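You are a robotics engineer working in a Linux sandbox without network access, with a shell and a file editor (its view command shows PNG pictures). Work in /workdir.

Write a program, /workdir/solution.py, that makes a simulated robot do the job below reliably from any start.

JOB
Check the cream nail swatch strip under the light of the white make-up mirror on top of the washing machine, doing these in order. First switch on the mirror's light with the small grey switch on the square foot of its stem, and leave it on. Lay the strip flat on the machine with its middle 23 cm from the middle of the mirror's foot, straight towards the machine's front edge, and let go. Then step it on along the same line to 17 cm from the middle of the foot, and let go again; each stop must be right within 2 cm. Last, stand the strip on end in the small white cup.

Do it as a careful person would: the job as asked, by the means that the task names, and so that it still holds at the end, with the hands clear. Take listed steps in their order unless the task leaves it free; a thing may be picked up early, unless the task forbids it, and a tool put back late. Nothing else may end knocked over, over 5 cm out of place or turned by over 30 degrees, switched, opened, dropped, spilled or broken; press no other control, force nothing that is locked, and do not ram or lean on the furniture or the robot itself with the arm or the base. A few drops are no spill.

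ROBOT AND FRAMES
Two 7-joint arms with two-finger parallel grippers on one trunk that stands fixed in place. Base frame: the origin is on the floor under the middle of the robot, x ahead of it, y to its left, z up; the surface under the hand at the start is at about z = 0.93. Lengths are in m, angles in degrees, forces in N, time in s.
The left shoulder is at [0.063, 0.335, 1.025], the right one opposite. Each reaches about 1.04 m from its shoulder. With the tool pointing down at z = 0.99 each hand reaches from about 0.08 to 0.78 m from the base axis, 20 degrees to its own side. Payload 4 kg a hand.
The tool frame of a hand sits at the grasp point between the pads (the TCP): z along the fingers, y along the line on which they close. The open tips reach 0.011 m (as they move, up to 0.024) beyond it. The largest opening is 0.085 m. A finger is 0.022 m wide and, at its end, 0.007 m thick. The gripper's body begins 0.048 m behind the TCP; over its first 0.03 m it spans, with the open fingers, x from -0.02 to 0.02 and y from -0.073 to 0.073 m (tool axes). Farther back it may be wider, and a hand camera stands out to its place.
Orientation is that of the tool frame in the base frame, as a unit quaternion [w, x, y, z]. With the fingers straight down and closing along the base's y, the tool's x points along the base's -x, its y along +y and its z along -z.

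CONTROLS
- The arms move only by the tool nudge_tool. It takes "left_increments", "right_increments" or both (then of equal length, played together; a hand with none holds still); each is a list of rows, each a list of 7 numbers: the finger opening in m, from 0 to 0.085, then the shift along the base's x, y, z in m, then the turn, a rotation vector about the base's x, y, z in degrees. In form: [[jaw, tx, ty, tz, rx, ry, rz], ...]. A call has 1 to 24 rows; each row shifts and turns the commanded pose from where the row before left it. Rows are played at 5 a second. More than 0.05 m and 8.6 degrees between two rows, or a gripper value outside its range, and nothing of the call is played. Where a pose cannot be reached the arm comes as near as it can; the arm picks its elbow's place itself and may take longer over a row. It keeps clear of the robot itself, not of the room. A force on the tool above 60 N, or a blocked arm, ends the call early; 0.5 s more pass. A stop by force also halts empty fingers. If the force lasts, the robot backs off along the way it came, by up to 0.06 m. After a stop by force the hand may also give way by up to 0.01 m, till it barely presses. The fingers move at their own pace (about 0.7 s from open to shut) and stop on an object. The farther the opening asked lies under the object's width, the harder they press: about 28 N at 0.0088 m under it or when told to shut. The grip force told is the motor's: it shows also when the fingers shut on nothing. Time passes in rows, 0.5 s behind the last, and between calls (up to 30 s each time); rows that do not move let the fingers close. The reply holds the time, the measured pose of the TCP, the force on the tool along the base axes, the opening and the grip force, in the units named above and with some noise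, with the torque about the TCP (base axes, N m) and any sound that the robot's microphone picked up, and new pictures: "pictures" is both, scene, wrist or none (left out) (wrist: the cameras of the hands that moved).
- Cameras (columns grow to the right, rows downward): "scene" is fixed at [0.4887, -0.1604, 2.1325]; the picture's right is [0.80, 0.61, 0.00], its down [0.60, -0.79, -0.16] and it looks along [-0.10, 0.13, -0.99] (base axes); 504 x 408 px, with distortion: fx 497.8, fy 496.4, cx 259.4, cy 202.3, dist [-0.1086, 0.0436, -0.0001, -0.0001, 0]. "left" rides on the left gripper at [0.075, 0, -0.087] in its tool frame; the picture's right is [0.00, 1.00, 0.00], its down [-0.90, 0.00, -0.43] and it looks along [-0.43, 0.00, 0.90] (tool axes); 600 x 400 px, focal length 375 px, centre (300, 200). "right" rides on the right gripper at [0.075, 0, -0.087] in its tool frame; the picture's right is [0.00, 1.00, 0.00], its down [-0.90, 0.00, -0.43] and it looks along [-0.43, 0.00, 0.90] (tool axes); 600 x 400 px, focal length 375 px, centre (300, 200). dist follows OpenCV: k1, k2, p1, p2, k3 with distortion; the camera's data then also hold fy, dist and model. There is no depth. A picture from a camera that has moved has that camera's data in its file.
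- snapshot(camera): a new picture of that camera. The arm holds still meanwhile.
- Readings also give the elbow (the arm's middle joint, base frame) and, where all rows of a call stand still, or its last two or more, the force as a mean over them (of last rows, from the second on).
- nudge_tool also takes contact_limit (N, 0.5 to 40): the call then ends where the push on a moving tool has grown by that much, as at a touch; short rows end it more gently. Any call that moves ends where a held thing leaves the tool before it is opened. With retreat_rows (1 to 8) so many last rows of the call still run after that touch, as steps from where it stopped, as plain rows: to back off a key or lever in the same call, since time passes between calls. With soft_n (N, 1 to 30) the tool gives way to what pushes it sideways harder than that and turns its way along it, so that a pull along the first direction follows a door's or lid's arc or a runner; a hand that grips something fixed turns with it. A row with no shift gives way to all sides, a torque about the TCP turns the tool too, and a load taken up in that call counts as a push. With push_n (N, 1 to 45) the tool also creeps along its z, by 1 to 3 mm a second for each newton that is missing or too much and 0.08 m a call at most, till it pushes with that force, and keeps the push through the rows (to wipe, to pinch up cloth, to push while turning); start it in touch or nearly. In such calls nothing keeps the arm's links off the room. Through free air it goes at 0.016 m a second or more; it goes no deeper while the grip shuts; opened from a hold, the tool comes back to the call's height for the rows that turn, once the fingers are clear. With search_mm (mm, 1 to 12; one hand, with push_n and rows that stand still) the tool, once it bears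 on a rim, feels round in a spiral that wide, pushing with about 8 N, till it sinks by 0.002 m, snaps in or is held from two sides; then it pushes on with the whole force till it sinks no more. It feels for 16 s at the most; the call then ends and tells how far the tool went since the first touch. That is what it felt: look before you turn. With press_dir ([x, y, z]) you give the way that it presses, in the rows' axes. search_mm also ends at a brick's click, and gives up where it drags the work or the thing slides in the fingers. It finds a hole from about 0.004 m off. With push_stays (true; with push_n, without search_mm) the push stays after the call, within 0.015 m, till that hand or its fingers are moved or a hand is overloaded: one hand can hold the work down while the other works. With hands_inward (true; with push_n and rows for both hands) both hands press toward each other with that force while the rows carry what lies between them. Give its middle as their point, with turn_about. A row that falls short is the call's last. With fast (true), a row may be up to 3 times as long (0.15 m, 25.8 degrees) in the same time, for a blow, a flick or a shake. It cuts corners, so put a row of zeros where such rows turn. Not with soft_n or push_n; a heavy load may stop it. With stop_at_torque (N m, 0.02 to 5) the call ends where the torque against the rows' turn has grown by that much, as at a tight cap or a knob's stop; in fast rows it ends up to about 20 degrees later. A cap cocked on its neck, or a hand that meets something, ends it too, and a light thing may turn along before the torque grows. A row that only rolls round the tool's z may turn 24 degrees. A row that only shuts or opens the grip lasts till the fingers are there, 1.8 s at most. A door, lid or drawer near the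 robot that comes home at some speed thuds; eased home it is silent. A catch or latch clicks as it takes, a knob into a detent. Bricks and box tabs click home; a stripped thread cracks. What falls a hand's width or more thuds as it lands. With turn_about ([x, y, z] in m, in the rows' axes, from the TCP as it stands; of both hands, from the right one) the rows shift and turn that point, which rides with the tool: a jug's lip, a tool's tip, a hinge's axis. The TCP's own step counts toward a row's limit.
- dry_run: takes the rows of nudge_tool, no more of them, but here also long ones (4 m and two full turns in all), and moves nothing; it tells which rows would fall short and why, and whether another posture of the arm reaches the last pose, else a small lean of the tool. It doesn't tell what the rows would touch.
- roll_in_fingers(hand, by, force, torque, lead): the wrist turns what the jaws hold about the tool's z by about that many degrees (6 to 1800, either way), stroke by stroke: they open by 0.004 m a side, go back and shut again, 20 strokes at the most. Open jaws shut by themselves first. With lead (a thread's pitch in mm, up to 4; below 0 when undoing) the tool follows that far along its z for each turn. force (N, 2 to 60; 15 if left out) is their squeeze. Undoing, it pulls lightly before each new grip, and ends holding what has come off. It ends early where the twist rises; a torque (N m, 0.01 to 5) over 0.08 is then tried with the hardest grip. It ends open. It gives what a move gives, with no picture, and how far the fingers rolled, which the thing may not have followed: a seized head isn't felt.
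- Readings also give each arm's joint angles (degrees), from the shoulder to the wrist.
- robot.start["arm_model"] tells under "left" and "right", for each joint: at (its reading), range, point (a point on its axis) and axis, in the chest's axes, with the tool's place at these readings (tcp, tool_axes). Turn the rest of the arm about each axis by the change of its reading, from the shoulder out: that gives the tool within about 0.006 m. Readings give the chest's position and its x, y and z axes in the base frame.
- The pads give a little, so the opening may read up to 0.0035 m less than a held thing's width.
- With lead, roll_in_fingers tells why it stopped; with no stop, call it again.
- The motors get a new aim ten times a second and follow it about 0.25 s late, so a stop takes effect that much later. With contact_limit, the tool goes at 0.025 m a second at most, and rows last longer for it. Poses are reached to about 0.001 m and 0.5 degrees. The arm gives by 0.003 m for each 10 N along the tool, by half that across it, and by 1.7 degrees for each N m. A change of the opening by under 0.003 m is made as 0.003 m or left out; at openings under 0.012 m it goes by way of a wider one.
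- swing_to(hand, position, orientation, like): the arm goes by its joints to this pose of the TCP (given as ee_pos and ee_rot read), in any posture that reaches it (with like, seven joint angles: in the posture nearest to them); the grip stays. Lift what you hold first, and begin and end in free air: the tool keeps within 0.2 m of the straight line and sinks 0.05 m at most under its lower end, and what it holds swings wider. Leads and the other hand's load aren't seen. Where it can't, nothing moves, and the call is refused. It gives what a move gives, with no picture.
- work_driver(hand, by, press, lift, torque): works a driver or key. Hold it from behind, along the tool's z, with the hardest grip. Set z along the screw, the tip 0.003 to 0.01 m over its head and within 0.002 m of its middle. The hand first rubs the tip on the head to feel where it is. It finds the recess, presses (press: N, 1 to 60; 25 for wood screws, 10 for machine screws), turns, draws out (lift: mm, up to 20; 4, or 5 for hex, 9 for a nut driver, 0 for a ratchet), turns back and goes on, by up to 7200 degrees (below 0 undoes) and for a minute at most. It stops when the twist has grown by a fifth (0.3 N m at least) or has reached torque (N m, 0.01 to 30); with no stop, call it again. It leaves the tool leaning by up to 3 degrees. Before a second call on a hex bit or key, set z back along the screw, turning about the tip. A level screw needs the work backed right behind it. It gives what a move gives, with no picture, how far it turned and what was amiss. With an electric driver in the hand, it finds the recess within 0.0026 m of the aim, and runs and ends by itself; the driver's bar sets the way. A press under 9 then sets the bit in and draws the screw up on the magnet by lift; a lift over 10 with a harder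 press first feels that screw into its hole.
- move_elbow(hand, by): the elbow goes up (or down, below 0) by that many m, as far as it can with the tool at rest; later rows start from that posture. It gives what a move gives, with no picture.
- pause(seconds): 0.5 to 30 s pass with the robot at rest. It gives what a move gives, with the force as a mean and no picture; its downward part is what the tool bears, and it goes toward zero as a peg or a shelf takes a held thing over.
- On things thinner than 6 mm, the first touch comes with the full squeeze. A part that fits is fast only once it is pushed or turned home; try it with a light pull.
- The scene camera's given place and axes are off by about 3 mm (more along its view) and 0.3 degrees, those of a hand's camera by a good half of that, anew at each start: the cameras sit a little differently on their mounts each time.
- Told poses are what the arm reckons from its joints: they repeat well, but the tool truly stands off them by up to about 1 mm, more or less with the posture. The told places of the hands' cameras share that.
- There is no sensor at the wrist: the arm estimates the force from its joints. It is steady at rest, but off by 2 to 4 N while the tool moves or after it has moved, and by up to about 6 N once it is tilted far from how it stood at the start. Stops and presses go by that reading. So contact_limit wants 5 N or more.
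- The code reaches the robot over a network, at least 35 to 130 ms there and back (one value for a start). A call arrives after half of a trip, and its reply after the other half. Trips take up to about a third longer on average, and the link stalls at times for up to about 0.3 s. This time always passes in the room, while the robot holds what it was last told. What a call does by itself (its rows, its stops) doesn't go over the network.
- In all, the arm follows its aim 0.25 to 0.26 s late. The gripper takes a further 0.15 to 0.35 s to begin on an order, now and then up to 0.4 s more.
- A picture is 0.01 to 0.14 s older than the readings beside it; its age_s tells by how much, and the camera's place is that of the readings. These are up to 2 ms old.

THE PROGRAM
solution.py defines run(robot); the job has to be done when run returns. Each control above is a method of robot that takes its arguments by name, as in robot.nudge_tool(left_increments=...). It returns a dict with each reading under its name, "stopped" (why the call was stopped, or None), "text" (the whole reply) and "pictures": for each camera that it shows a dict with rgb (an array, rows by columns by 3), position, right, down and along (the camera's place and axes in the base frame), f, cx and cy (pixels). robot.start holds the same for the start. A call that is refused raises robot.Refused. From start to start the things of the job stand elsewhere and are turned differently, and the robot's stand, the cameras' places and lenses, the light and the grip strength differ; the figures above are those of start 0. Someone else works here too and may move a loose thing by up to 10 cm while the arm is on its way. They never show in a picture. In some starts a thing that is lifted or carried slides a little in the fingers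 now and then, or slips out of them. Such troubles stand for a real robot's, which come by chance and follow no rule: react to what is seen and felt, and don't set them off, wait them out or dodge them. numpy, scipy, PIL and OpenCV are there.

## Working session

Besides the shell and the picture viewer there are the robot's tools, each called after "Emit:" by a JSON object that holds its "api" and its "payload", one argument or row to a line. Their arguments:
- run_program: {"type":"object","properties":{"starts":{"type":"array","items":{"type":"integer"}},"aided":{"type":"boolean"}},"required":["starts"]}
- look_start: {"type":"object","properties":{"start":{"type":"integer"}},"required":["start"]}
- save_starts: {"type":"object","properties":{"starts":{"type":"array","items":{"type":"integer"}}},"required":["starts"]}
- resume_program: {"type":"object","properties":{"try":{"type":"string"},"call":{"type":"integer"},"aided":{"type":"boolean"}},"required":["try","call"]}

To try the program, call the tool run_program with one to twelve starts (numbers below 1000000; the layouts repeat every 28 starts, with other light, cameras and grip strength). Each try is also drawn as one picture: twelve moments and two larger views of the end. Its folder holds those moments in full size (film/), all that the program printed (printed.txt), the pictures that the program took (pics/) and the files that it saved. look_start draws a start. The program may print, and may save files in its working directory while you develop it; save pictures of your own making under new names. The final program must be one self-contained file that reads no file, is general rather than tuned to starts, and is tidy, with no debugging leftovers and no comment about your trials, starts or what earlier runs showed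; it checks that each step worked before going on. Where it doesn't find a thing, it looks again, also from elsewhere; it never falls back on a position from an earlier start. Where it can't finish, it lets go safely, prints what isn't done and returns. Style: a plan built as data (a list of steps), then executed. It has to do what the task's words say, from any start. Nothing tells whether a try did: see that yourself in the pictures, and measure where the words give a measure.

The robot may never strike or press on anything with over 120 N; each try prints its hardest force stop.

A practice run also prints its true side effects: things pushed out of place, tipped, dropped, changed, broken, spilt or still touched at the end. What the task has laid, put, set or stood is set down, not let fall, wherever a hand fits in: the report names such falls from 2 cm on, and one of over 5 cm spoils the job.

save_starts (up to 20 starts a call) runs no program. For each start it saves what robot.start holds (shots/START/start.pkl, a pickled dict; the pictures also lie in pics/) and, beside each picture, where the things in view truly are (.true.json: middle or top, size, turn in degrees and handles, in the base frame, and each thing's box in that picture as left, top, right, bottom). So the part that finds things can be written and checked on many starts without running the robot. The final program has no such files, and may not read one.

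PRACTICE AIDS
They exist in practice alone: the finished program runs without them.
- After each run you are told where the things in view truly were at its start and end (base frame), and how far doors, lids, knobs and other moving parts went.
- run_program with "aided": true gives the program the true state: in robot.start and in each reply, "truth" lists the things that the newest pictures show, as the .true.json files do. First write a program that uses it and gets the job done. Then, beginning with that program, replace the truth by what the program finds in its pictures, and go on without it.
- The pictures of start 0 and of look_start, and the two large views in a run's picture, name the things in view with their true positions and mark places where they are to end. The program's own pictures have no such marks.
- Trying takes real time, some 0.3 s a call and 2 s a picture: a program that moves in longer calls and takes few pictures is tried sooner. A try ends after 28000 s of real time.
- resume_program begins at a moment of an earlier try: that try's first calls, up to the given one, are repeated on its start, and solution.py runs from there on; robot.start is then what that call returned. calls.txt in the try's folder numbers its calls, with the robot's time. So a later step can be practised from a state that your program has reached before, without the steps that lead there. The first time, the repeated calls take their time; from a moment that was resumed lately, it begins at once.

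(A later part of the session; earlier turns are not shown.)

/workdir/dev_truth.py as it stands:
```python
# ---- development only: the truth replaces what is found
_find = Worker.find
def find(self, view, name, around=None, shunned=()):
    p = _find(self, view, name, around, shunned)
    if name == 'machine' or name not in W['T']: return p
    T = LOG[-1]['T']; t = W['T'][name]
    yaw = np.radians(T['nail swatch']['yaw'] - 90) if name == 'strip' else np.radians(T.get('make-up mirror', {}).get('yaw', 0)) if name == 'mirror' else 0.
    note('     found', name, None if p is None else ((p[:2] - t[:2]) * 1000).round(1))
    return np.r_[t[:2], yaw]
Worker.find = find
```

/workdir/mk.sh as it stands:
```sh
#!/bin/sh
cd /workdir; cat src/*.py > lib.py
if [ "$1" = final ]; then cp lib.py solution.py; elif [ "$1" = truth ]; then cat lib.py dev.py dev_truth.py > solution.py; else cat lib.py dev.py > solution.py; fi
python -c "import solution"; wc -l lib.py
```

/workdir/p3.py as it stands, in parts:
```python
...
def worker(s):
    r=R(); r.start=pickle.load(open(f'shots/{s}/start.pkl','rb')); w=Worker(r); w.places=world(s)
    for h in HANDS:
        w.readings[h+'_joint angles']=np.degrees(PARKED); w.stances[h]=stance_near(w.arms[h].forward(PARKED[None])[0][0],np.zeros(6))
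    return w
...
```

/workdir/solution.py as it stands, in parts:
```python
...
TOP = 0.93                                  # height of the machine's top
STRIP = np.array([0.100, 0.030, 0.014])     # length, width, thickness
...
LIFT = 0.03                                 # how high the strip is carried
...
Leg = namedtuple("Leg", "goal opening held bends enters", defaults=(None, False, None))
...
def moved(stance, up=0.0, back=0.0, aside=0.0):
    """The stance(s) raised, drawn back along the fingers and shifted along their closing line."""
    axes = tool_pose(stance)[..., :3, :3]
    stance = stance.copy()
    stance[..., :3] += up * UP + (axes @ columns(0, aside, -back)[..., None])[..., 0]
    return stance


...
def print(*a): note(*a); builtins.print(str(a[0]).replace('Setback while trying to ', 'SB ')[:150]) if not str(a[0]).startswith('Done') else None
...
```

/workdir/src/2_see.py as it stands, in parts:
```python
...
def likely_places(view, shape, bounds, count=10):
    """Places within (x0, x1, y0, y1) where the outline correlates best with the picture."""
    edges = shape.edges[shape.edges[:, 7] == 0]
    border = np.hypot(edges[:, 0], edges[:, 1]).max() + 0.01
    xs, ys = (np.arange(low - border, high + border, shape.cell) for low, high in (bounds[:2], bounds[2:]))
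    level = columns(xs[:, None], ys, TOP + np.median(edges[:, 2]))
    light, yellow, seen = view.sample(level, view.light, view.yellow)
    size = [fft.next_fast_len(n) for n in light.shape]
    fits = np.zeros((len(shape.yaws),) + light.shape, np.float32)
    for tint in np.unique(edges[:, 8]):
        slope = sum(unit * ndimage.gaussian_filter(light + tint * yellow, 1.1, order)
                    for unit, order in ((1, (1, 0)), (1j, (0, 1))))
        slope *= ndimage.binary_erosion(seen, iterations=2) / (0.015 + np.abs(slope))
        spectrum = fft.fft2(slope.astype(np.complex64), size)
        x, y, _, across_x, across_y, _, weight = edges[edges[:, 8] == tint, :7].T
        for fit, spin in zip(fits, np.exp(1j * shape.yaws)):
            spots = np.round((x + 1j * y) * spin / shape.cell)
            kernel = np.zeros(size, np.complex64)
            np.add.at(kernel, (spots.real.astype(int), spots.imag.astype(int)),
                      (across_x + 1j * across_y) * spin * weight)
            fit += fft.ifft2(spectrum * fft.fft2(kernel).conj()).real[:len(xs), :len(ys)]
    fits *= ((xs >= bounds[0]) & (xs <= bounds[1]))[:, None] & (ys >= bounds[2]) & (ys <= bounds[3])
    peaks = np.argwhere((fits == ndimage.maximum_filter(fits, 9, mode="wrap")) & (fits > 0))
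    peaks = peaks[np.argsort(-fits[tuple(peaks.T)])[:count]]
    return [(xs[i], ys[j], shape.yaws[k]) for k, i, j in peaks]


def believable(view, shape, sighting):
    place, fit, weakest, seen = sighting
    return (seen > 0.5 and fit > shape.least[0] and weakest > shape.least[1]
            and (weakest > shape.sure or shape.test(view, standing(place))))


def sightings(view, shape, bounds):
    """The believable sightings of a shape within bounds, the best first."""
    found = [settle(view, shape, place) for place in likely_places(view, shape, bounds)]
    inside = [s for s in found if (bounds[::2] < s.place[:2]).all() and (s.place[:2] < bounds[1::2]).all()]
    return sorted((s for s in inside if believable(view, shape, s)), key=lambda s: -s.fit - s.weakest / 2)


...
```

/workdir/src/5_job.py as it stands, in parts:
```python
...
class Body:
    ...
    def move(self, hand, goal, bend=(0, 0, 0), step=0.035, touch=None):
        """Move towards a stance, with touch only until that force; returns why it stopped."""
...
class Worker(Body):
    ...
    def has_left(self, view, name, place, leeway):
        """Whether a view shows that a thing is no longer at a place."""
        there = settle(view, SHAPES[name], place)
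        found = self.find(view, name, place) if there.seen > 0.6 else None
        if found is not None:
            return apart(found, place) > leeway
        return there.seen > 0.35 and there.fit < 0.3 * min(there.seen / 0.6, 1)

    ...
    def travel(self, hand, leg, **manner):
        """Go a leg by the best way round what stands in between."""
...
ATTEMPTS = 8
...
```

```bash
cd /workdir; cat src/3_arm.py src/4_plan.py
```

```text
# ---------------------------------------------------------- the arm's model

def tip_reach(opening):
    """How far the finger tips stand beyond the TCP; they swing on links."""
    return np.sqrt(0.0571 ** 2 - (opening / 2 - 0.005) ** 2) - 0.032


def hand_spheres(opening):
    """Spheres (x, y, z, radius) in the tool frame that cover fingers, hand and wrist."""
    tip, half = tip_reach(opening), opening / 2
    knuckle = np.array([0, 0.056 + 0.14 * half, -0.06 - 0.55 * half, 0.013])
    side = [(x, half + 0.0035, tip - back, 0.004)
            for x in (-0.0075, 0, 0.0075) for back in np.linspace(0.0035, 0.035, 5)]
    side += [(x, half + 0.007, tip - back, 0.007)
             for x in (-0.004, 0.004) for back in (0.014, 0.024, 0.034)]
    side += [(x, half + 0.011, tip - 0.046, 0.011) for x in (-0.008, 0.008)]
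    side += list(np.linspace((0, half + 0.024, tip - 0.048, 0.013), knuckle, 4))
    side += [(0, half + 0.006, tip - 0.06, 0.02), (0, 0.014, -0.072, 0.024)]
    side += [(-0.047, 0.01, z, 0.017) for z in (-0.084, -0.108)] + [(0.055, 0.03, -0.158, 0.024)]
    middle = [(0, 0, z, 0.042) for z in np.arange(-0.11, -0.3, -0.03)]
    middle += [(0.08, 0, -0.097, 0.022), (0.056, 0, -0.115, 0.014), (0.06, 0, -0.158, 0.024)]
    return np.vstack([side, np.multiply(side, (1, -1, 1, 1)), middle])


STRIP_SPHERES = grid(np.linspace(-0.045, 0.045, 7), (-0.01, 0.01), [0.006], [0.006])


class Arm:
    """One arm's kinematics. Its methods take n postures (n, 7) at once."""

    def __init__(self, start, hand):
        model = start["arm_model"][hand]
        chest = frame(start["chest position"], np.transpose(start["chest axes"]))
        self.rest = np.radians(model["at"])
        self.limits = np.radians(model["range"])
        self.points = carried(chest, np.array(model["point"]))
        self.axes = np.array(model["axis"]) @ chest[:3, :3].T
        self.axes /= np.linalg.norm(self.axes, axis=1, keepdims=True)
        tool_axes = Rotation.from_matrix(np.transpose(model["tool_axes"])).as_matrix()
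        self.tool = chest @ frame(model["tcp"], tool_axes)

    def forward(self, postures):
        """The tool's poses, then a point on and the direction of each joint's axis."""
        axes, origin, points, directions = np.eye(3), np.zeros((len(postures), 3)), [], []
        for point, axis, angle in zip(self.points, self.axes, (postures - self.rest).T):
            cross, angle = np.cross(np.eye(3), axis), angle[:, None, None]
            points.append(axes @ point + origin)
            axes = axes @ (np.eye(3) + np.sin(angle) * cross + (1 - np.cos(angle)) * (cross @ cross))
            directions.append(axes @ axis)
            origin = points[-1] - axes @ point
        return frame(origin, axes) @ self.tool, np.stack(points, 1), np.stack(directions, 1)

    def follow(self, postures, goals):
        """The postures that reach nearby poses with the least motion, and what they miss by."""
        for _ in range(3):
            tools, points, axes = self.forward(postures)
            miss = POSE_SCALE * difference(tools, goals)
            effect = POSE_SCALE * np.dstack([np.cross(axes, tools[:, None, :3, 3] - points), axes])
            damped = np.swapaxes(effect, 1, 2) @ effect + 1e-4 * np.eye(6)
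            postures = postures + (effect @ np.linalg.solve(damped, miss[..., None]))[..., 0]
        return postures, np.linalg.norm(miss, axis=1)

    def spheres(self, postures, opening, held=None):
        """Centres (n, m, 3) and radii (m) of spheres on the arm and on a strip held so."""
        tools, points, _ = self.forward(postures)
        hand = hand_spheres(opening)
        centres = [carried(tools, hand[:, :3])]
        centres += [np.linspace(points[:, a], points[:, a + 2], 7, axis=1)[:, 1:] for a in (1, 3)]
        radii = [hand[:, 3], np.full(12, 0.06)]
        if held is not None:
            centres.append(carried(tools @ held, STRIP_SPHERES[:, :3]))
            radii.append(STRIP_SPHERES[:, 3])
        return np.concatenate(centres, 1), np.concatenate(radii)


# ---------------------------------------------------------------- planning

# A box in a thing's frame whose upright edges may be rounded, and the gaps to it
# that a move needs and that it would like.
Solid = namedtuple("Solid", "pose half rounding need wish")


def block(x0, x1, y0, y1, z0, z1, need, wish):
    low, high = np.array([x0, y0, z0]), np.array([x1, y1, z1])
    return Solid(frame((low + high) / 2), (high - low) / 2, 0.0, need, wish)


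def drum(pose, radius, half_height, need, wish):
    return Solid(pose, np.array([radius, radius, half_height]), radius, need, wish)


# The machine's frame has its origin at the middle of the top's front edge, x to the back.
SOLIDS = {
    "machine": [block(-0.04, 0.7, -1.0, 0.33, -1.0, -0.002, 0.0, 0.001),
                block(0.33, 0.7, -1.0, 1.0, 0.52, 1.2, 0.015, 0.05),      # wall cabinet
                block(0.64, 0.8, -1.0, 1.0, 0.0, 0.6, 0.0, 0.03),         # wall
                block(-1.0, 0.7, 0.68, 1.0, -1.0, 1.2, 0.01, 0.06)],      # heater and side wall
    "mirror": [block(-0.069, 0.069, -0.058, 0.056, 0.0, 0.027, 0.001, 0.006),
               block(-0.040, -0.020, -0.066, -0.05, 0.0, 0.027, 0.001, 0.006),
               drum(frame((0, 0.025, 0.07)), 0.008, 0.05, 0.005, 0.02),
               drum(frame(HEAD_CENTRE, turn("X", np.pi / 2)), 0.107, 0.012, 0.008, 0.04)],
    "cup": [drum(frame(UP * CUP_HEIGHT / 2), CUP_RADIUS, CUP_HEIGHT / 2, 0.005, 0.03)],
    "pot": [drum(frame(UP * 0.009), 0.022, 0.009, 0.002, 0.015)],
}
POLE = drum(frame((-0.03, 0, 1.3)), 0.05, 0.5, 0.03, 0.08)

# A stretch of a route: where it ends, the fingers' opening, the frame of a held strip
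# in the tool's, whether it may bend, and the thing that it is meant to enter.
Leg = namedtuple("Leg", "goal opening held bends enters", defaults=(None, False, None))
BENDS = np.array([(0, 0, 0), (-0.05, 0, 0), (0, 0.05, 0), (0, -0.05, 0), (0, 0, 0.06), (0, 0, 0.12),
                  (-0.1, 0, 0.05), (-0.2, 0, 0.05), (0, 0.12, 0.03), (0, -0.12, 0.03)])


def gaps(solid, centres, radii):
    """The gap between a solid and the nearest of each row of spheres."""
    local = (centres - np.float32(solid.pose[:3, 3])) @ np.float32(solid.pose[:3, :3])
    beyond = np.abs(local) - np.float32(solid.half - [solid.rounding, solid.rounding, 0])
    x, y, z = np.moveaxis(np.maximum(beyond, 0), -1, 0)
    side = np.maximum(np.sqrt(x * x + y * y) - np.float32(solid.rounding), 0)
    return (np.sqrt(side * side + z * z) - np.float32(radii)).min(-1)


def crowding(gap, need, wish):
    """A cost that is 0 from the gap wished for on, and endless under the one needed."""
    return np.where(gap < need, np.inf, np.maximum((wish - gap) / (wish - need), 0) ** 2)


def path(start, goal, bend, shift, spin):
    """Stances from start to goal in steps of that size at most, bulging by bend."""
    change = np.abs(goal - start)
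    count = max(np.max(np.linalg.norm(change[..., :3], axis=-1)
                       + 4 * np.linalg.norm(bend, axis=-1)) / shift,
                np.max(np.hypot(change[..., 3] + change[..., 5], change[..., 4])) / spin)
    share = np.linspace(0, 1, int(count) + 2).reshape((-1,) + (1,) * np.ndim(goal))
    stances = start + share * (goal - start)
    stances[..., :3] += 4 * share * (1 - share) * bend
    return stances


def try_leg(arm, solids, postures, starts, leg):
    """For n ways to go a leg: the costs, the postures at the end and the best bends."""
    bends = BENDS if leg.bends else BENDS[:1]
    ways = np.repeat(np.arange(len(postures)), len(bends))
    bends = np.tile(bends, (len(postures), 1))
    held = None if leg.held is None else leg.held[ways]
    solids = [solid for name, solid in solids if name != leg.enters]
    posture, cost = postures[ways], 2 * np.linalg.norm(bends, axis=1)
    spaces, slacks = [], []
    for pose in tool_pose(path(starts[ways], leg.goal[ways], bends, 0.05, 0.2)):
        previous, (posture, miss) = posture, arm.follow(posture, pose)
        stride = np.abs(posture - previous).max(1)
        cost += np.where(miss < 0.003, 0.1 * stride + 5 * np.maximum(stride - 0.25, 0), np.inf)
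        centres, radii = arm.spheres(posture, leg.opening, held)
        centres = np.float32(centres)
        spaces.append([gaps(solid, centres, radii) for solid in solids])
        slacks.append(np.minimum(posture - arm.limits[:, 0], arm.limits[:, 1] - posture).min(1))
    # A leg that begins in a tight spot may leave it.
    for solid, gap in zip(solids, np.moveaxis(spaces, 1, 0)):
        cost += crowding(gap[1:].min(0), np.minimum(solid.need, gap[0] - 0.001), solid.wish)
    cost += crowding(np.min(slacks[1:], 0), np.minimum(0.06, slacks[0] - 0.01), 0.4)
    best = np.arange(0, len(ways), len(ways) // len(postures))
    best = best + cost.reshape(len(postures), -1).argmin(1)
    return cost[best], posture[best], bends[best]


def try_route(arm, solids, posture, stance, legs, costs):
    """Add to the costs of n options what their legs cost from this posture and stance."""
    costs = costs.copy()
    postures, stances = np.tile(posture, (len(costs), 1)), np.tile(stance, (len(costs), 1))
    for leg in legs:
        live = np.flatnonzero(np.isfinite(costs))
        if not len(live):
            break
        # Options that have been alike so far are tried once.
        _, unlike, copies = np.unique(np.c_[postures, leg.goal][live].round(5), axis=0,
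                                      return_index=True, return_inverse=True)
        tried = live[unlike]
        part = leg._replace(goal=leg.goal[tried], held=None if leg.held is None else leg.held[tried])
        cost, ends, _ = try_leg(arm, solids, postures[tried], stances[tried], part)
        costs[live] += cost[copies.ravel()]
        postures[live], stances = ends[copies.ravel()], leg.goal
    return costs


def tips_at(point, azimuth, lean, opening):
    """The stance(s) with the lowest edge of the finger tips at a point."""
    stance = columns(*np.moveaxis(point, -1, 0), azimuth, lean, 0)
    edge = columns(-0.011 * np.sign(lean), 0, tip_reach(opening))
    stance[..., :3] -= (tool_pose(stance)[..., :3, :3] @ edge[..., None])[..., 0]
    return stance


def moved(stance, up=0.0, back=0.0, aside=0.0):
    """The stance(s) raised, drawn back along the fingers and shifted along their closing line."""
    axes = tool_pose(stance)[..., :3, :3]
    stance = stance.copy()
    stance[..., :3] += up * UP + (axes @ columns(0, aside, -back)[..., None])[..., 0]
    return stance


def hover(stance):
    """From where the hand's camera sees the place of a stance well."""
    return moved(stance, up=0.04, back=0.075)


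def pinch(place, azimuth, lean, along, aside):
    """The stances that pinch a strip lying at a place, that far off its middle,
    and the pinched strip's frame in the tool's."""
    azimuth = azimuth + wrapped(place[2], np.pi)
    spot = place[:2] + along[:, None] * heading(azimuth)
    stance = tips_at(columns(*spot.T, TOP + 0.0015), azimuth, lean, STRIP[1])
    held = np.linalg.inv(tool_pose(stance)) @ standing(columns(*place[:2], azimuth))
    return moved(stance, aside=aside), held


def upright_in(cup, held, azimuth, roll):
    """The stances at which a held strip stands on the cup's floor."""
    lean = np.pi / 2 - np.arctan2(held[..., 2, 0], held[..., 0, 0])
    stance = columns(cup[0], cup[1], TOP + CUP_FLOOR, azimuth, lean, roll)
    lower_end = carried(tool_pose(stance) @ held, STRIP[None] * [0.5, 0, 0.5])[:, 0]
    stance[:, :3] += stance[:, :3] - lower_end
    return stance


# A route turns the known places and n options into legs. Its first leg ends where
# the hand's camera sees the thing to be worked on.

def press_route(places, options):
    azimuth, lean = options.T
    spot = carried(standing(places["mirror"]), ROCKER_ON_END[None])[0]
    touch = tips_at(spot, azimuth, lean, SHUT)
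    return [Leg(hover(touch), WIDE, bends=True), Leg(moved(touch, 0.008), SHUT), Leg(touch, SHUT)]


def pick_route(places, options):
    take, held = pinch(places["strip"], *options.T[:4])
    return [Leg(hover(take), WIDE, bends=True), Leg(moved(take, LIFT), AROUND_STRIP),
            Leg(take, AROUND_STRIP), Leg(moved(take, LIFT), STRIP[1], held)]


def lay_route(places, options):
    _, lean, along, _, azimuth = options.T
    put, held = pinch(places["stop"], azimuth, lean, along, 0.0)
    return pick_route(places, options) + [
        Leg(moved(put, LIFT), STRIP[1], held, bends=True), Leg(put, AROUND_STRIP),
        Leg(moved(put, LIFT), AROUND_STRIP), Leg(hover(put), WIDE)]


def insert_route(places, options, held):
    azimuth, roll, aside = options.T[-3:]
    held = np.broadcast_to(held, (len(options), 4, 4))
    behind = places["cup"][:2] - 0.06 * heading(azimuth)
    watch = columns(*behind.T, TOP + CUP_HEIGHT + 0.115, azimuth, np.radians(42), roll)
    put = upright_in(places["cup"], held, azimuth, roll)
    return [Leg(moved(watch, aside=aside), STRIP[1], held, bends=True),
            Leg(moved(put, CUP_HEIGHT + 0.008), STRIP[1], held),
            Leg(put, AROUND_STRIP, enters="cup"), Leg(hover(put), WIDE, enters="cup")]


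def cup_route(places, options):
    pick = pick_route(places, options)
    return pick + insert_route(places, options, pick[-1].held)


def options_of(*choices):
    """All combinations of (value, cost) choices, as rows of values and their summed costs."""
    values = grid(*[[value for value, _ in choice] for choice in choices])
    return values, grid(*[[cost for _, cost in choice] for choice in choices]).sum(1)


def angles(degrees, best=0.0, cost=0.0):
    """Choices of an angle that cost so much for each degree off the best one."""
    return [(np.radians(value), cost * abs(value - best)) for value in degrees]


HALF_TURNS = angles((0, -180, 180), 0, 0.001)
OFF_CENTRE = [(0, 0), (-0.004, 0.6), (0.004, 0.6)]      # makes room for one of the fingers
INSERT_CHOICES = (angles(range(-120, 121, 20)), angles((-180, 180)), [(-0.06, 0), (0.06, 0)])
PRESS_OPTIONS = options_of(angles(range(-150, 151, 15), 45, 0.002),
                           angles((20, 30, 40, 50, 60), 35, 0.005))
LAY_OPTIONS = options_of(HALF_TURNS, angles((-15, 0, 15, 30, 45), 22, 0.003),
                         [(0, 0), (-0.02, 0.2), (0.02, 0.2), (-0.035, 0.8), (0.035, 0.8)],
                         OFF_CENTRE, HALF_TURNS + angles((-90, -45, 45, 90), 0, 0.04))
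CUP_OPTIONS = options_of(HALF_TURNS, angles((30, 40, 48), 48, 0.04), [(-0.039, 0)], [(0, 0)],
                         *INSERT_CHOICES)
INSERT_OPTIONS = options_of(*INSERT_CHOICES)
```

```bash
cd /workdir; cat src/5_job.py; cat dev.py
```

```text
# --------------------------------------------------------------- the robot

# Joint angles at which either arm is out of the other's way and of the scene camera's.
PARKED = np.radians([15, -17, 28, 101, 3, 80, 23])
PARKED_ROOM = {"left": block(-0.1, 0.42, 0.34, 0.6, 1.1, 1.6, 0.02, 0.08),
               "right": block(-0.1, 0.42, -0.6, -0.34, 1.1, 1.6, 0.02, 0.08)}
# Stances from which a hand's camera can search the machine's top.
LOOKOUTS = [(hand, np.r_[0.36, side * y, 1.22, np.radians([side * azimuth, lean, 0])])
            for hand, side in (("right", -1), ("left", 1))
            for y, azimuth, lean in ((0.2, 0, 20), (0.24, 0, 45), (0.2, -15, 60))]


class Body:
    """The robot's controls, and what is known of its state."""

    def __init__(self, robot):
        self.robot = robot
        self.readings = dict(robot.start)
        self.arms = {hand: Arm(robot.start, hand) for hand in HANDS}
        self.stances = {hand: stance_near(self.pose(hand), np.zeros(6)) for hand in HANDS}
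        self.openings = dict.fromkeys(HANDS, WIDE)
        self.heard = None

    def call(self, control, **arguments):
        try:
            reply = getattr(self.robot, control)(**arguments)
        except self.robot.Refused as refusal:
            raise Setback(f"{control} was refused: {refusal}") from refusal
        self.readings.update(reply)
        self.heard = reply.get("heard")
        return reply

    def posture(self, hand):
        return np.radians(self.readings[f"{hand}_joint angles"])

    def pose(self, hand):
        w, x, y, z = self.readings[f"{hand}_ee_rot"]
        return frame(self.readings[f"{hand}_ee_pos"], Rotation.from_quat([x, y, z, w]).as_matrix())

    def misses(self, hand, poses):
        """How far the tool is off each of these poses, turns included."""
        return np.linalg.norm(difference(self.pose(hand)[None], poses) * POSE_SCALE, axis=1)

    def width(self, hand):
        return self.readings[f"{hand}_gripper_width"]

    def holds(self, hand):
        return self.openings[hand] == SHUT and self.width(hand) > 0.007

    def grip(self, hand, opening):
        if opening != self.openings[hand]:
            self.openings[hand] = opening
            self.call("nudge_tool", **{f"{hand}_increments": [[opening] + [0.0] * 6] * 2})

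    def move(self, hand, goal, bend=(0, 0, 0), step=0.035, touch=None):
        """Move towards a stance, with touch only until that force; returns why it stopped."""
        stances = path(self.stances[hand], goal, np.array(bend), step, 0.12)
        poses = tool_pose(stances)
        steps = difference(poses[:-1], poses[1:])
        rows = columns(self.openings[hand], *steps.T[:3], *np.degrees(steps.T[3:]))
        guard = {"contact_limit": touch} if touch else {}
        for part in np.array_split(rows, (len(rows) + 23) // 24):
            stopped = self.call("nudge_tool", **{f"{hand}_increments": part.tolist()}, **guard)["stopped"]
            if stopped:
                nearest = stances[np.argmin(self.misses(hand, poses))]
                self.stances[hand] = stance_near(self.pose(hand), nearest)
                return stopped
        self.stances[hand] = goal
        return None

    def go(self, hand, goal, **manner):
        """Move to a stance through what should be free air, and make up for a small miss."""
        for tolerance in (0.0035, 0.005, 0.007):
            stopped = self.move(hand, goal, **manner)
            if stopped:
                raise Setback(stopped)
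            if self.misses(hand, tool_pose(goal[None]))[0] < tolerance:
                return
            self.stances[hand], manner = stance_near(self.pose(hand), goal), {"touch": 10}
        raise Setback("the arm fell short")

    def swing(self, hand, posture):
        pose = self.arms[hand].forward(posture[None])[0][0]
        x, y, z, w = Rotation.from_matrix(pose[:3, :3]).as_quat().tolist()
        stopped = self.call("swing_to", hand=hand, position=pose[:3, 3].tolist(),
                            orientation=[w, x, y, z], like=np.degrees(posture).tolist())["stopped"]
        self.stances[hand] = stance_near(self.pose(hand) if stopped else pose, np.zeros(6))
        if stopped:
            raise Setback(stopped)

    def view(self, camera):
        """A new picture in which the robot's own arms are masked."""
        view = View(self.call("snapshot", camera=camera)["pictures"][camera])
        for hand, arm in self.arms.items():
            centres, radii = arm.spheres(self.posture(hand)[None], min(self.width(hand), WIDE))
            view.hide_spheres(centres[0], radii + 0.002)
        return view


# ----------------------------------------------------------------- the job

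class Worker(Body):
    """Keeps track of the things on the machine and works on them."""

    def __init__(self, robot):
        super().__init__(robot)
        self.places = {}
        self.lost = set(SHAPES)     # things whose places can't be trusted
        self.measured = set()       # things whose places were taken from close by
        self.marks = {}             # places as the less exact scene camera sees them
        self.finders = {}           # the cameras whose finds still await a close look
        self.doubted = []           # (camera, thing, place) that a close look didn't bear out
        self.parked = set()
        self.held = None            # the strip's frame in the tool's
        self.taken_at = None        # the stance at which the strip was picked up
        self.setbacks = 0           # within the present step

    # Looking

    def find(self, view, name, around=None, shunned=()):
        """The place of a thing in a view, anywhere or around a place; None if it isn't there."""
        bounds = np.array([0.15, 0.6, -0.28, 0.28])
        if name != "machine":
            bounds = np.repeat(self.places["machine"][:2], 2) + (0.0, 0.63, -0.38, 0.315)
        if around is not None:
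            bounds = np.clip(square(around, 0.13), bounds[[0, 0, 2, 2]], bounds[[1, 1, 3, 3]])
        shunned = [*shunned, *(self.places[other] for other in {"pot", "cup"} - {name} - self.lost)]
        return next((s.place for s in sightings(view, SHAPES[name], bounds)
                     if all(apart(s.place, other) > 0.03 for other in shunned)), None)

    def view(self, camera, of=None):
        """A new picture with the arms masked, and for a close one what else is in the way."""
        view = super().view(camera)
        for hand in HANDS:
            if self.held is not None and self.holds(hand):
                view.hide_hull(carried(self.pose(hand) @ self.held, *HULLS["strip"]))
        if of not in (None, "mirror"):
            self.mask(view, "mirror")
        return view

    def mask(self, view, name):
        """Hide a thing that stands in the way of seeing others."""
        if name not in self.lost:
            for points in HULLS.get(name, ()):
                view.hide_hull(carried(standing(self.places[name]), points))

    def has_left(self, view, name, place, leeway):
        """Whether a view shows that a thing is no longer at a place."""
        there = settle(view, SHAPES[name], place)
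        found = self.find(view, name, place) if there.seen > 0.6 else None
        if found is not None:
            return apart(found, place) > leeway
        return there.seen > 0.35 and there.fit < 0.3 * min(there.seen / 0.6, 1)

    def lose(self, name):
        self.lost.add(name)
        self.measured.discard(name)
        self.marks.pop(name, None)

    def look(self, camera):
        """Notice in a new picture what has moved, and search it for what is lost."""
        view, scene = self.view(camera), camera == "scene"
        for name in SHAPES:
            if scene and name != "machine" and name not in self.lost:
                mark, leeway = (self.marks[name], 0.006) if name in self.marks else (self.places[name], 0.02)
                if self.has_left(view, name, mark, leeway):
                    self.lose(name)
            if name in self.lost and (name != "strip" or self.held is None):
                doubted = [doubt[2] for doubt in self.doubted if doubt[:2] == (camera, name)]
                place = self.find(view, name, shunned=doubted)
                if place is not None:
                    self.places[name], self.finders[name] = place, camera
                    self.lost.remove(name)
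                    if scene:
                        self.marks[name] = place
            if "machine" in self.lost:
                break
            self.mask(view, name)

    def cameras(self):
        """The cameras to look through in turn, each with a new point of view."""
        yield "scene"
        if len(self.parked) < len(HANDS):
            self.park(*HANDS)
            yield "scene"
        for hand, stance in LOOKOUTS:
            self.travel(hand, Leg(stance[None], WIDE, bends=True))
            yield hand

    def locate(self, *names):
        """Bring the places up to date, looking from elsewhere until these things are found."""
        for camera in self.cameras():
            self.look(camera)
            missing = self.lost & {"machine", *names}
            if not missing:
                return
        self.doubted.clear()
        raise Setback("not found: " + ", ".join(sorted(missing)))

    def inspect(self, hand, name):
        """Measure a thing's place with the camera of a hand that is over it."""
        view = self.view(hand, of=name)
        place, finder = self.find(view, name, self.places[name]), self.finders.pop(name, None)
        if place is None:
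            self.doubted.append((finder, name, self.places[name]))
            self.lose(name)
            raise Setback(f"the {name} isn't where it was expected")
        if apart(place, self.marks.get(name, place)) > 0.02:
            del self.marks[name]
        self.places[name] = place
        self.lost.discard(name)
        self.measured.add(name)
        return view

    def sees_strip_in_cup(self):
        return any(stands_in_cup(self.view(camera), self.places["cup"]) for camera in self.cameras())

    # Getting about

    def solids(self, hand):
        """What the arm has to keep clear of, with the other arm parked."""
        solids = [(name, solid._replace(pose=standing(self.places[name]) @ solid.pose))
                  for name in SOLIDS if name in self.places for solid in SOLIDS[name]]
        return solids + [("robot", POLE)] + [("robot", PARKED_ROOM[h]) for h in HANDS if h != hand]

    def costs(self, hand, legs, costs):
        return try_route(self.arms[hand], self.solids(hand), self.posture(hand),
                         self.stances[hand], legs, costs)

    def travel(self, hand, leg, **manner):
        """Go a leg by the best way round what stands in between."""
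        self.park(*(other for other in HANDS if other != hand))
        cost, _, bend = try_leg(self.arms[hand], self.solids(hand), self.posture(hand)[None],
                                self.stances[hand][None], leg)
        if not np.isfinite(cost[0]):
            raise Setback("there is no free way")
        self.parked.discard(hand)
        self.go(hand, leg.goal[0], bend=bend[0], **manner)

    def park(self, *hands):
        for hand in hands:
            if hand in self.parked:
                continue
            if self.places:
                home = stance_near(self.arms[hand].forward(PARKED[None])[0][0], np.zeros(6))
                with contextlib.suppress(Setback):
                    self.travel(hand, Leg(home[None], self.width(hand), bends=True))
            self.swing(hand, PARKED)
            self.parked.add(hand)

    def choose(self, route, options, hands=HANDS, **supposed):
        """The hand and the option (as one row) that go a route best; None if none can."""
        values, costs = options
        # After a setback other options get their turn.
        costs = costs + np.random.default_rng(self.setbacks).random(len(costs)) * 0.2 * self.setbacks
        least, choice = np.inf, None
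        for part in np.array_split(np.argsort(costs), 1 + len(costs) // 160):
            legs = route({**self.places, **supposed}, values[part])
            for hand in hands if costs[part[0]] < least else ():
                totals = self.costs(hand, legs, costs[part])
                if totals.min() < least:
                    least, choice = totals.min(), (hand, values[part[totals.argmin()], None])
        return choice

    def survey(self, name, route, options, hands=HANDS):
        """Bring a hand over a thing and measure its place; returns the hand and its route."""
        for _ in range(4):
            choice = self.choose(route, options, hands)
            if choice is None:
                raise Setback(f"there is no way to the {name}")
            hand, option = choice
            self.travel(hand, route(self.places, option)[0])
            if self.held is None:
                self.grip(hand, WIDE)
            self.inspect(hand, name)
            legs = route(self.places, option)
            settled = np.abs((legs[0].goal[0] - self.stances[hand]) * POSE_SCALE).max() < 0.025
            if settled and np.isfinite(self.costs(hand, legs[1:], np.zeros(1))[0]):
                return hand, legs
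        raise Setback(f"the {name} can't be got in reach")

    def approach(self, name, route, options, hands=HANDS):
        """Survey a thing, go close over it and see that it is still there."""
        for _ in range(3):
            hand, legs = self.survey(name, route, options, hands)
            if self.held is None:
                self.grip(hand, legs[1].opening)
            self.go(hand, legs[1].goal[0], touch=10)
            if not self.has_left(self.view(hand, of=name), name, self.places[name], 0.006):
                return hand, legs
            self.go(hand, legs[0].goal[0])
            self.locate(name)
        raise Setback(f"the {name} doesn't stay in one place")

    # Handling the strip

    def lower(self, hand, leg, touch):
        """Go down a leg until something is felt; returns how far that was above its end."""
        self.move(hand, leg.goal[0], step=0.003, touch=touch)
        return self.stances[hand][2] - leg.goal[0, 2]

    def pick(self, hand, take, lift):
        if self.lower(hand, take, 8) > 0.003:
            raise Setback("a finger met something beside the strip")
        self.grip(hand, SHUT)
        self.lose("strip")
        if abs(self.width(hand) - STRIP[1]) > 0.005:
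            raise Setback("the fingers didn't close on the strip's sides")
        self.held, self.taken_at = lift.held[0], take.goal[0]
        self.go(hand, lift.goal[0], step=0.01)

    def set_down(self, hand, put, *retreat):
        """Lower the strip until it rests, let go and draw back."""
        above = self.stances[hand]
        early = self.lower(hand, put._replace(goal=moved(put.goal, -0.002)), 7) > 0.016
        if not self.holds(hand):
            raise Setback("the strip slipped out of the fingers")
        if early:
            self.go(hand, above, step=0.01)
            raise Setback("the strip met something on its way down")
        self.grip(hand, put.opening)
        self.held = None
        for leg in retreat:
            self.go(hand, leg.goal[0], step=0.015)

    def shift_strip(self, place):
        """Take the strip, lay it down at a place and measure where it lies."""
        self.places["stop"] = place
        hand, (_, _, take, lift, carry, *put_down) = self.approach("strip", lay_route, LAY_OPTIONS)
        self.pick(hand, take, lift)
        self.travel(hand, carry)
        self.set_down(hand, *put_down)
        self.grip(hand, WIDE)
        self.places["strip"] = place
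        self.inspect(hand, "strip")

    def withdraw(self):
        """Put back what is held, let go and park the arms."""
        for hand in HANDS:
            if self.holds(hand) and self.held is not None:
                with contextlib.suppress(Setback):
                    self.travel(hand, Leg(moved(self.taken_at, LIFT)[None], STRIP[1], self.held[None], True))
                self.move(hand, moved(self.stances[hand], TOP - self.stances[hand][2]), step=0.004, touch=7)
            if self.holds(hand):
                self.grip(hand, min(WIDE, self.width(hand) + 0.016))
            if self.stances[hand][2] < TOP + 0.1:
                self.move(hand, moved(self.stances[hand], LIFT), step=0.01)
                self.move(hand, hover(self.stances[hand]))
        self.held = None
        self.park(*HANDS)

    # The steps

    def switch_on(self):
        self.locate("mirror")
        for force in (18, 28, 40):
            hand, (watch, above, touch) = self.approach("mirror", press_route, PRESS_OPTIONS)
            self.lower(hand, touch._replace(goal=moved(touch.goal, -0.006 - 0.0013 * force)), force)
            clicked = "click" in str(self.heard)
            self.go(hand, above.goal[0], step=0.01)
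            self.go(hand, watch.goal[0])
            self.grip(hand, WIDE)
            lit = ring_is_lit(self.inspect(hand, "mirror"), self.places["mirror"])
            if lit or (lit is None and clicked):
                return
        raise Setback("the light doesn't come on")

    def stop(self, distance):
        """The place that far from the middle of the foot, towards the front edge."""
        self.locate("mirror")
        if "mirror" not in self.measured:
            self.survey("mirror", press_route, PRESS_OPTIONS)
        foot = carried(standing(self.places["mirror"]), FOOT_MIDDLE[None])[0, :2]
        yaw = self.places["machine"][2]
        return np.r_[foot - distance * heading(yaw), yaw]

    def lay(self, distance):
        stop = self.stop(distance)
        if "strip" in self.lost:
            self.locate("strip")
        self.shift_strip(stop)
        miss = apart(self.places["strip"], self.stop(distance))
        if miss > 0.01:
            raise Setback(f"the strip lies {100 * miss:.1f} cm off its stop")

    def make_room(self):
        """Turn the strip where it lies if it can't be taken to the cup as it is."""
        for spin in np.radians([0, 30, -30, 60, -60, 90]):
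            place = self.places["strip"] + (0, 0, spin)
            if self.choose(cup_route, CUP_OPTIONS, strip=place):
                if spin:
                    self.shift_strip(place)
                return

    def stand_in_cup(self):
        self.locate("cup")
        if "strip" in self.lost:
            if self.setbacks and self.sees_strip_in_cup():
                return
            self.locate("strip")
        self.make_room()
        hand, (_, _, take, lift, *_) = self.approach("strip", cup_route, CUP_OPTIONS)
        self.pick(hand, take, lift)
        self.look("scene")
        _, (_, _, *put_down) = self.approach(
            "cup", lambda places, options: insert_route(places, options, self.held),
            INSERT_OPTIONS, [hand])
        self.set_down(hand, *put_down)
        self.park(hand)
        if not self.sees_strip_in_cup():
            raise Setback("the strip isn't seen in the cup")


Step = namedtuple("Step", "words action arguments")

PLAN = [
    Step("switch on the mirror's light", Worker.switch_on, ()),
    Step("lay the strip 23 cm from the mirror's foot", Worker.lay, (0.23,)),
    Step("step the strip on to 17 cm from the mirror's foot", Worker.lay, (0.17,)),
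    Step("stand the strip on end in the cup", Worker.stand_in_cup, ()),
]
ATTEMPTS = 8


def carry_out(worker, step):
    """Try a step until it has worked, starting afresh after each setback."""
    for worker.setbacks in range(ATTEMPTS):
        try:
            step.action(worker, *step.arguments)
            return True
        except Setback as setback:
            print(f"Setback while trying to {step.words}: {setback}")
            with contextlib.suppress(Setback):
                worker.withdraw()
    return False


def run(robot):
    worker = Worker(robot)
    with contextlib.suppress(Setback):
        worker.park(*HANDS)
    for index, step in enumerate(PLAN):
        if not carry_out(worker, step):
            print("Not done: " + "; ".join(left.words for left in PLAN[index:]))
            return
        print(f"Done: {step.words}")


# ---- development only
import pickle, time, traceback, builtins
_run = run
np.set_printoptions(precision=4, suppress=True, linewidth=200)
LOG = []
W = {}
OUT = []
def note(*a): OUT.append(' '.join(str(x) for x in a))
def print(*a): note(*a); builtins.print(str(a[0]).replace('Setback while trying to ', 'SB ')[:150]) if not str(a[0]).startswith('Done') else None
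def _truth(reply):
    T = {t['name']: t for t in reply.get('truth', [])}
    out = {}
    if 'mirror light switch' in T: out['mirror'] = np.array(T['mirror light switch']['pivot'][:2]) - [.037, -.033]
    for k, n in (('strip', 'nail swatch'), ('cup', 'rinsing cup'), ('pot', 'gel polish pot')):
        if n in T: out[k] = np.array(T[n]['centre'])
    return T, out
_call = Body.call
def call(self, control, **a):
    W['w'] = self; W['n'] = W.get('n', 0) + 1
    r = _call(self, control, **a)
    if control == 'snapshot':
        T, out = _truth(r); W['T'] = out
        p = dict(r['pictures'][a['camera']]); p['rgb'] = cv2.imencode('.png', p['rgb'])[1]
        LOG.append(dict(n=W['n'], camera=a['camera'], picture=p, T=T, truth=out, readings={k: v for k, v in self.readings.items() if k not in ('pictures', 'truth', 'arm_model')},
                        places=dict(self.places), held=self.held, stack=[f.name for f in traceback.extract_stack()[-9:-1]]))
        s = T.get('nail swatch')
        note(f"  {W['n']} snap {a['camera']}", {k: v.round(3).tolist() for k, v in out.items()}, s and (s['yaw'], s['tilt']))
    else:
        h = a.get('hand') or ('left' if 'left_increments' in a else 'right')
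        note(f"  {W['n']} t{r['t']} {control[:5]} {h[0]} {r[h + '_ee_pos']} q{np.round(r[h + '_joint angles']).astype(int).tolist()} w{r[h + '_gripper_width']} F{r[h + '_wrist_force']}", r.get('heard') or '', (r['stopped'] or '')[:110])
    return r
Body.call = call
def _wrap(name, show):
    f = getattr(Worker, name)
    def g(self, *a, **k):
        t = time.process_time(); r = f(self, *a, **k); note(f'  -> {name} {time.process_time() - t:.1f}s', show(self, r, *a)); return r
    setattr(Worker, name, g)
def _err(w, n): return f"{n} {w.places[n][:2].round(3)} {np.degrees(w.places[n][2]):.1f}" + (f" e{((w.places[n][:2] - W['T'][n][:2]) * 1000).round(1)}" if n in W['T'] else '')
_wrap('choose', lambda w, r, *a: r)
_wrap('has_left', lambda w, r, v, n, *a: (n, bool(r)))
_wrap('lower', lambda w, r, *a: round(r, 4))
_wrap('sees_strip_in_cup', lambda w, r, *a: r)
_wrap('inspect', lambda w, r, h, n, *a: _err(w, n) + (f' lit {ring_is_lit(r, w.places[n])}' if n == 'mirror' else ''))
_wrap('look', lambda w, r, *a: (' | '.join(_err(w, n) for n in w.places if n != 'stop'), w.lost))
def run(robot):
    try: _run(robot)
    except Exception: note(traceback.format_exc()); traceback.print_exc()
    pickle.dump(LOG, open('log.pkl', 'wb')); open('dev.txt', 'w').write('\n'.join(OUT) + '\n')
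```

```bash
cd /workdir; python3 - <<'E'
import re
p='src/5_job.py'; s=open(p).read()
s=s.replace('''    for worker.setbacks in range(ATTEMPTS):
        try:
''','''    for attempt in range(ATTEMPTS):
        worker.setbacks = attempt
        try:
''')
s=s.replace('''                mark, leeway = (self.marks[name], 0.006) if name in self.marks else (self.places[name], 0.02)
                if self.has_left(view, name, mark, leeway):
''','''                leeway = 0.006 if name in self.marks else 0.02
                if self.has_left(view, name, self.marks.get(name, self.places[name]), leeway):
''')
s=s.replace('''                with contextlib.suppress(Setback):
                    self.travel(hand, Leg(moved(self.taken_at, LIFT)[None], STRIP[1], self.held[None], True))
                self.move(hand, moved(self.stances[hand], TOP - self.stances[hand][2]), step=0.004, touch=7)
''','''                way_back = Leg(moved(self.taken_at, LIFT)[None], STRIP[1], self.held[None], bends=True)
                with contextlib.suppress(Setback):
                    self.travel(hand, way_back)
                on_top = moved(self.stances[hand], TOP - self.stances[hand][2])
                self.move(hand, on_top, step=0.004, touch=7)
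''')
open(p,'w').write(s)
p='src/2_see.py'; s=open(p).read()
s=s.replace('''    xs, ys = (np.arange(low - border, high + border, shape.cell) for low, high in (bounds[:2], bounds[2:]))
''','''    xs, ys = (np.arange(low - border, high + border, shape.cell) for low, high in bounds.reshape(2, 2))
''')
s=s.replace('''    inside = [s for s in found if (bounds[::2] < s.place[:2]).all() and (s.place[:2] < bounds[1::2]).all()]
    return sorted((s for s in inside if believable(view, shape, s)), key=lambda s: -s.fit - s.weakest / 2)
''','''    inside = [s for s in found if ((bounds[::2] < s.place[:2]) & (s.place[:2] < bounds[1::2])).all()]
    believed = [s for s in inside if believable(view, shape, s)]
    return sorted(believed, key=lambda s: -s.fit - s.weakest / 2)
''')
open(p,'w').write(s)
E
./mk.sh final; awk 'length>104{print FILENAME": "FNR": "length}' solution.py; python3 -m pyflakes solution.py 2>&1 | head; grep -n -i -E "trial|start [0-9]|debug|earlier|open\(|truth" solution.py; ls runs; ls runs/012_start60 runs/012_start60/pics | head -60
```

```text
1130 lib.py
solution.py: 744: 106
python3.13: No module named pyflakes
310:            trials = guess + scale * moves
311:            score, weight, seen = edge_scores(view, shape.edges, standing(trials), reach)
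314:            guess = trials[best]
003_start0
004_start0
005_start0
006_start0
006_start1
006_start3
006_start4
007_start13
007_start16
007_start17
007_start18
007_start2
007_start22
008_start0
008_start13
008_start21
008_start5
009_start30
009_start31
009_start34
009_start35
009_start36
009_start37
009_start38
009_start39
010_start27
010_start32
010_start33
010_start35
011_start57
011_start60
011_start68
011_start70
011_start71
011_start72
011_start73
011_start74
012_start60
012_start75
012_start76
012_start78
012_start79
012_start80
runs/012_start60:
calls.txt
dev.txt
film
film.png
log.pkl
pics
printed.txt
solution.py

runs/012_start60/pics:
000_left.json
000_left.png
000_right.json
000_right.png
000_scene.json
000_scene.png
005_scene.json
005_scene.png
008_right.json
008_right.png
012_right.json
012_right.png
019_right.json
019_right.png
020_scene.json
020_scene.png
022_right.json
022_right.png
026_right.json
026_right.png
039_right.json
039_right.png
040_scene.json
040_scene.png
041_scene.json
041_scene.png
043_right.json
043_right.png
047_right.json
047_right.png
060_right.json
060_right.png
061_scene.json
061_scene.png
062_scene.json
062_scene.png
068_left.json
068_left.png
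072_left.json
072_left.png
076_scene.json
076_scene.png
080_left.json
080_left.png
082_left.json
082_left.png
094_scene.json
094_scene.png
```

```bash
cd /workdir; sed -i 's/trials = guess + scale \* moves/nearby = guess + scale * moves/; s/standing(trials), reach/standing(nearby), reach/; s/guess = trials\[best\]/guess = nearby[best]/' src/2_see.py; ./mk.sh final; python3 - <<'E'
import ast,re
src=open('/workdir/solution.py').read()
t=ast.parse(src)
names=[n.name for n in ast.walk(t) if isinstance(n,(ast.FunctionDef,ast.ClassDef))]
names+=[x.id for n in t.body if isinstance(n,ast.Assign) for tg in n.targets for x in ast.walk(tg) if isinstance(x,ast.Name)]
print([n for n in names if len(re.findall(r'\b'+n+r'\b',src))<2])
E
```

```text
1130 lib.py
['run']
```

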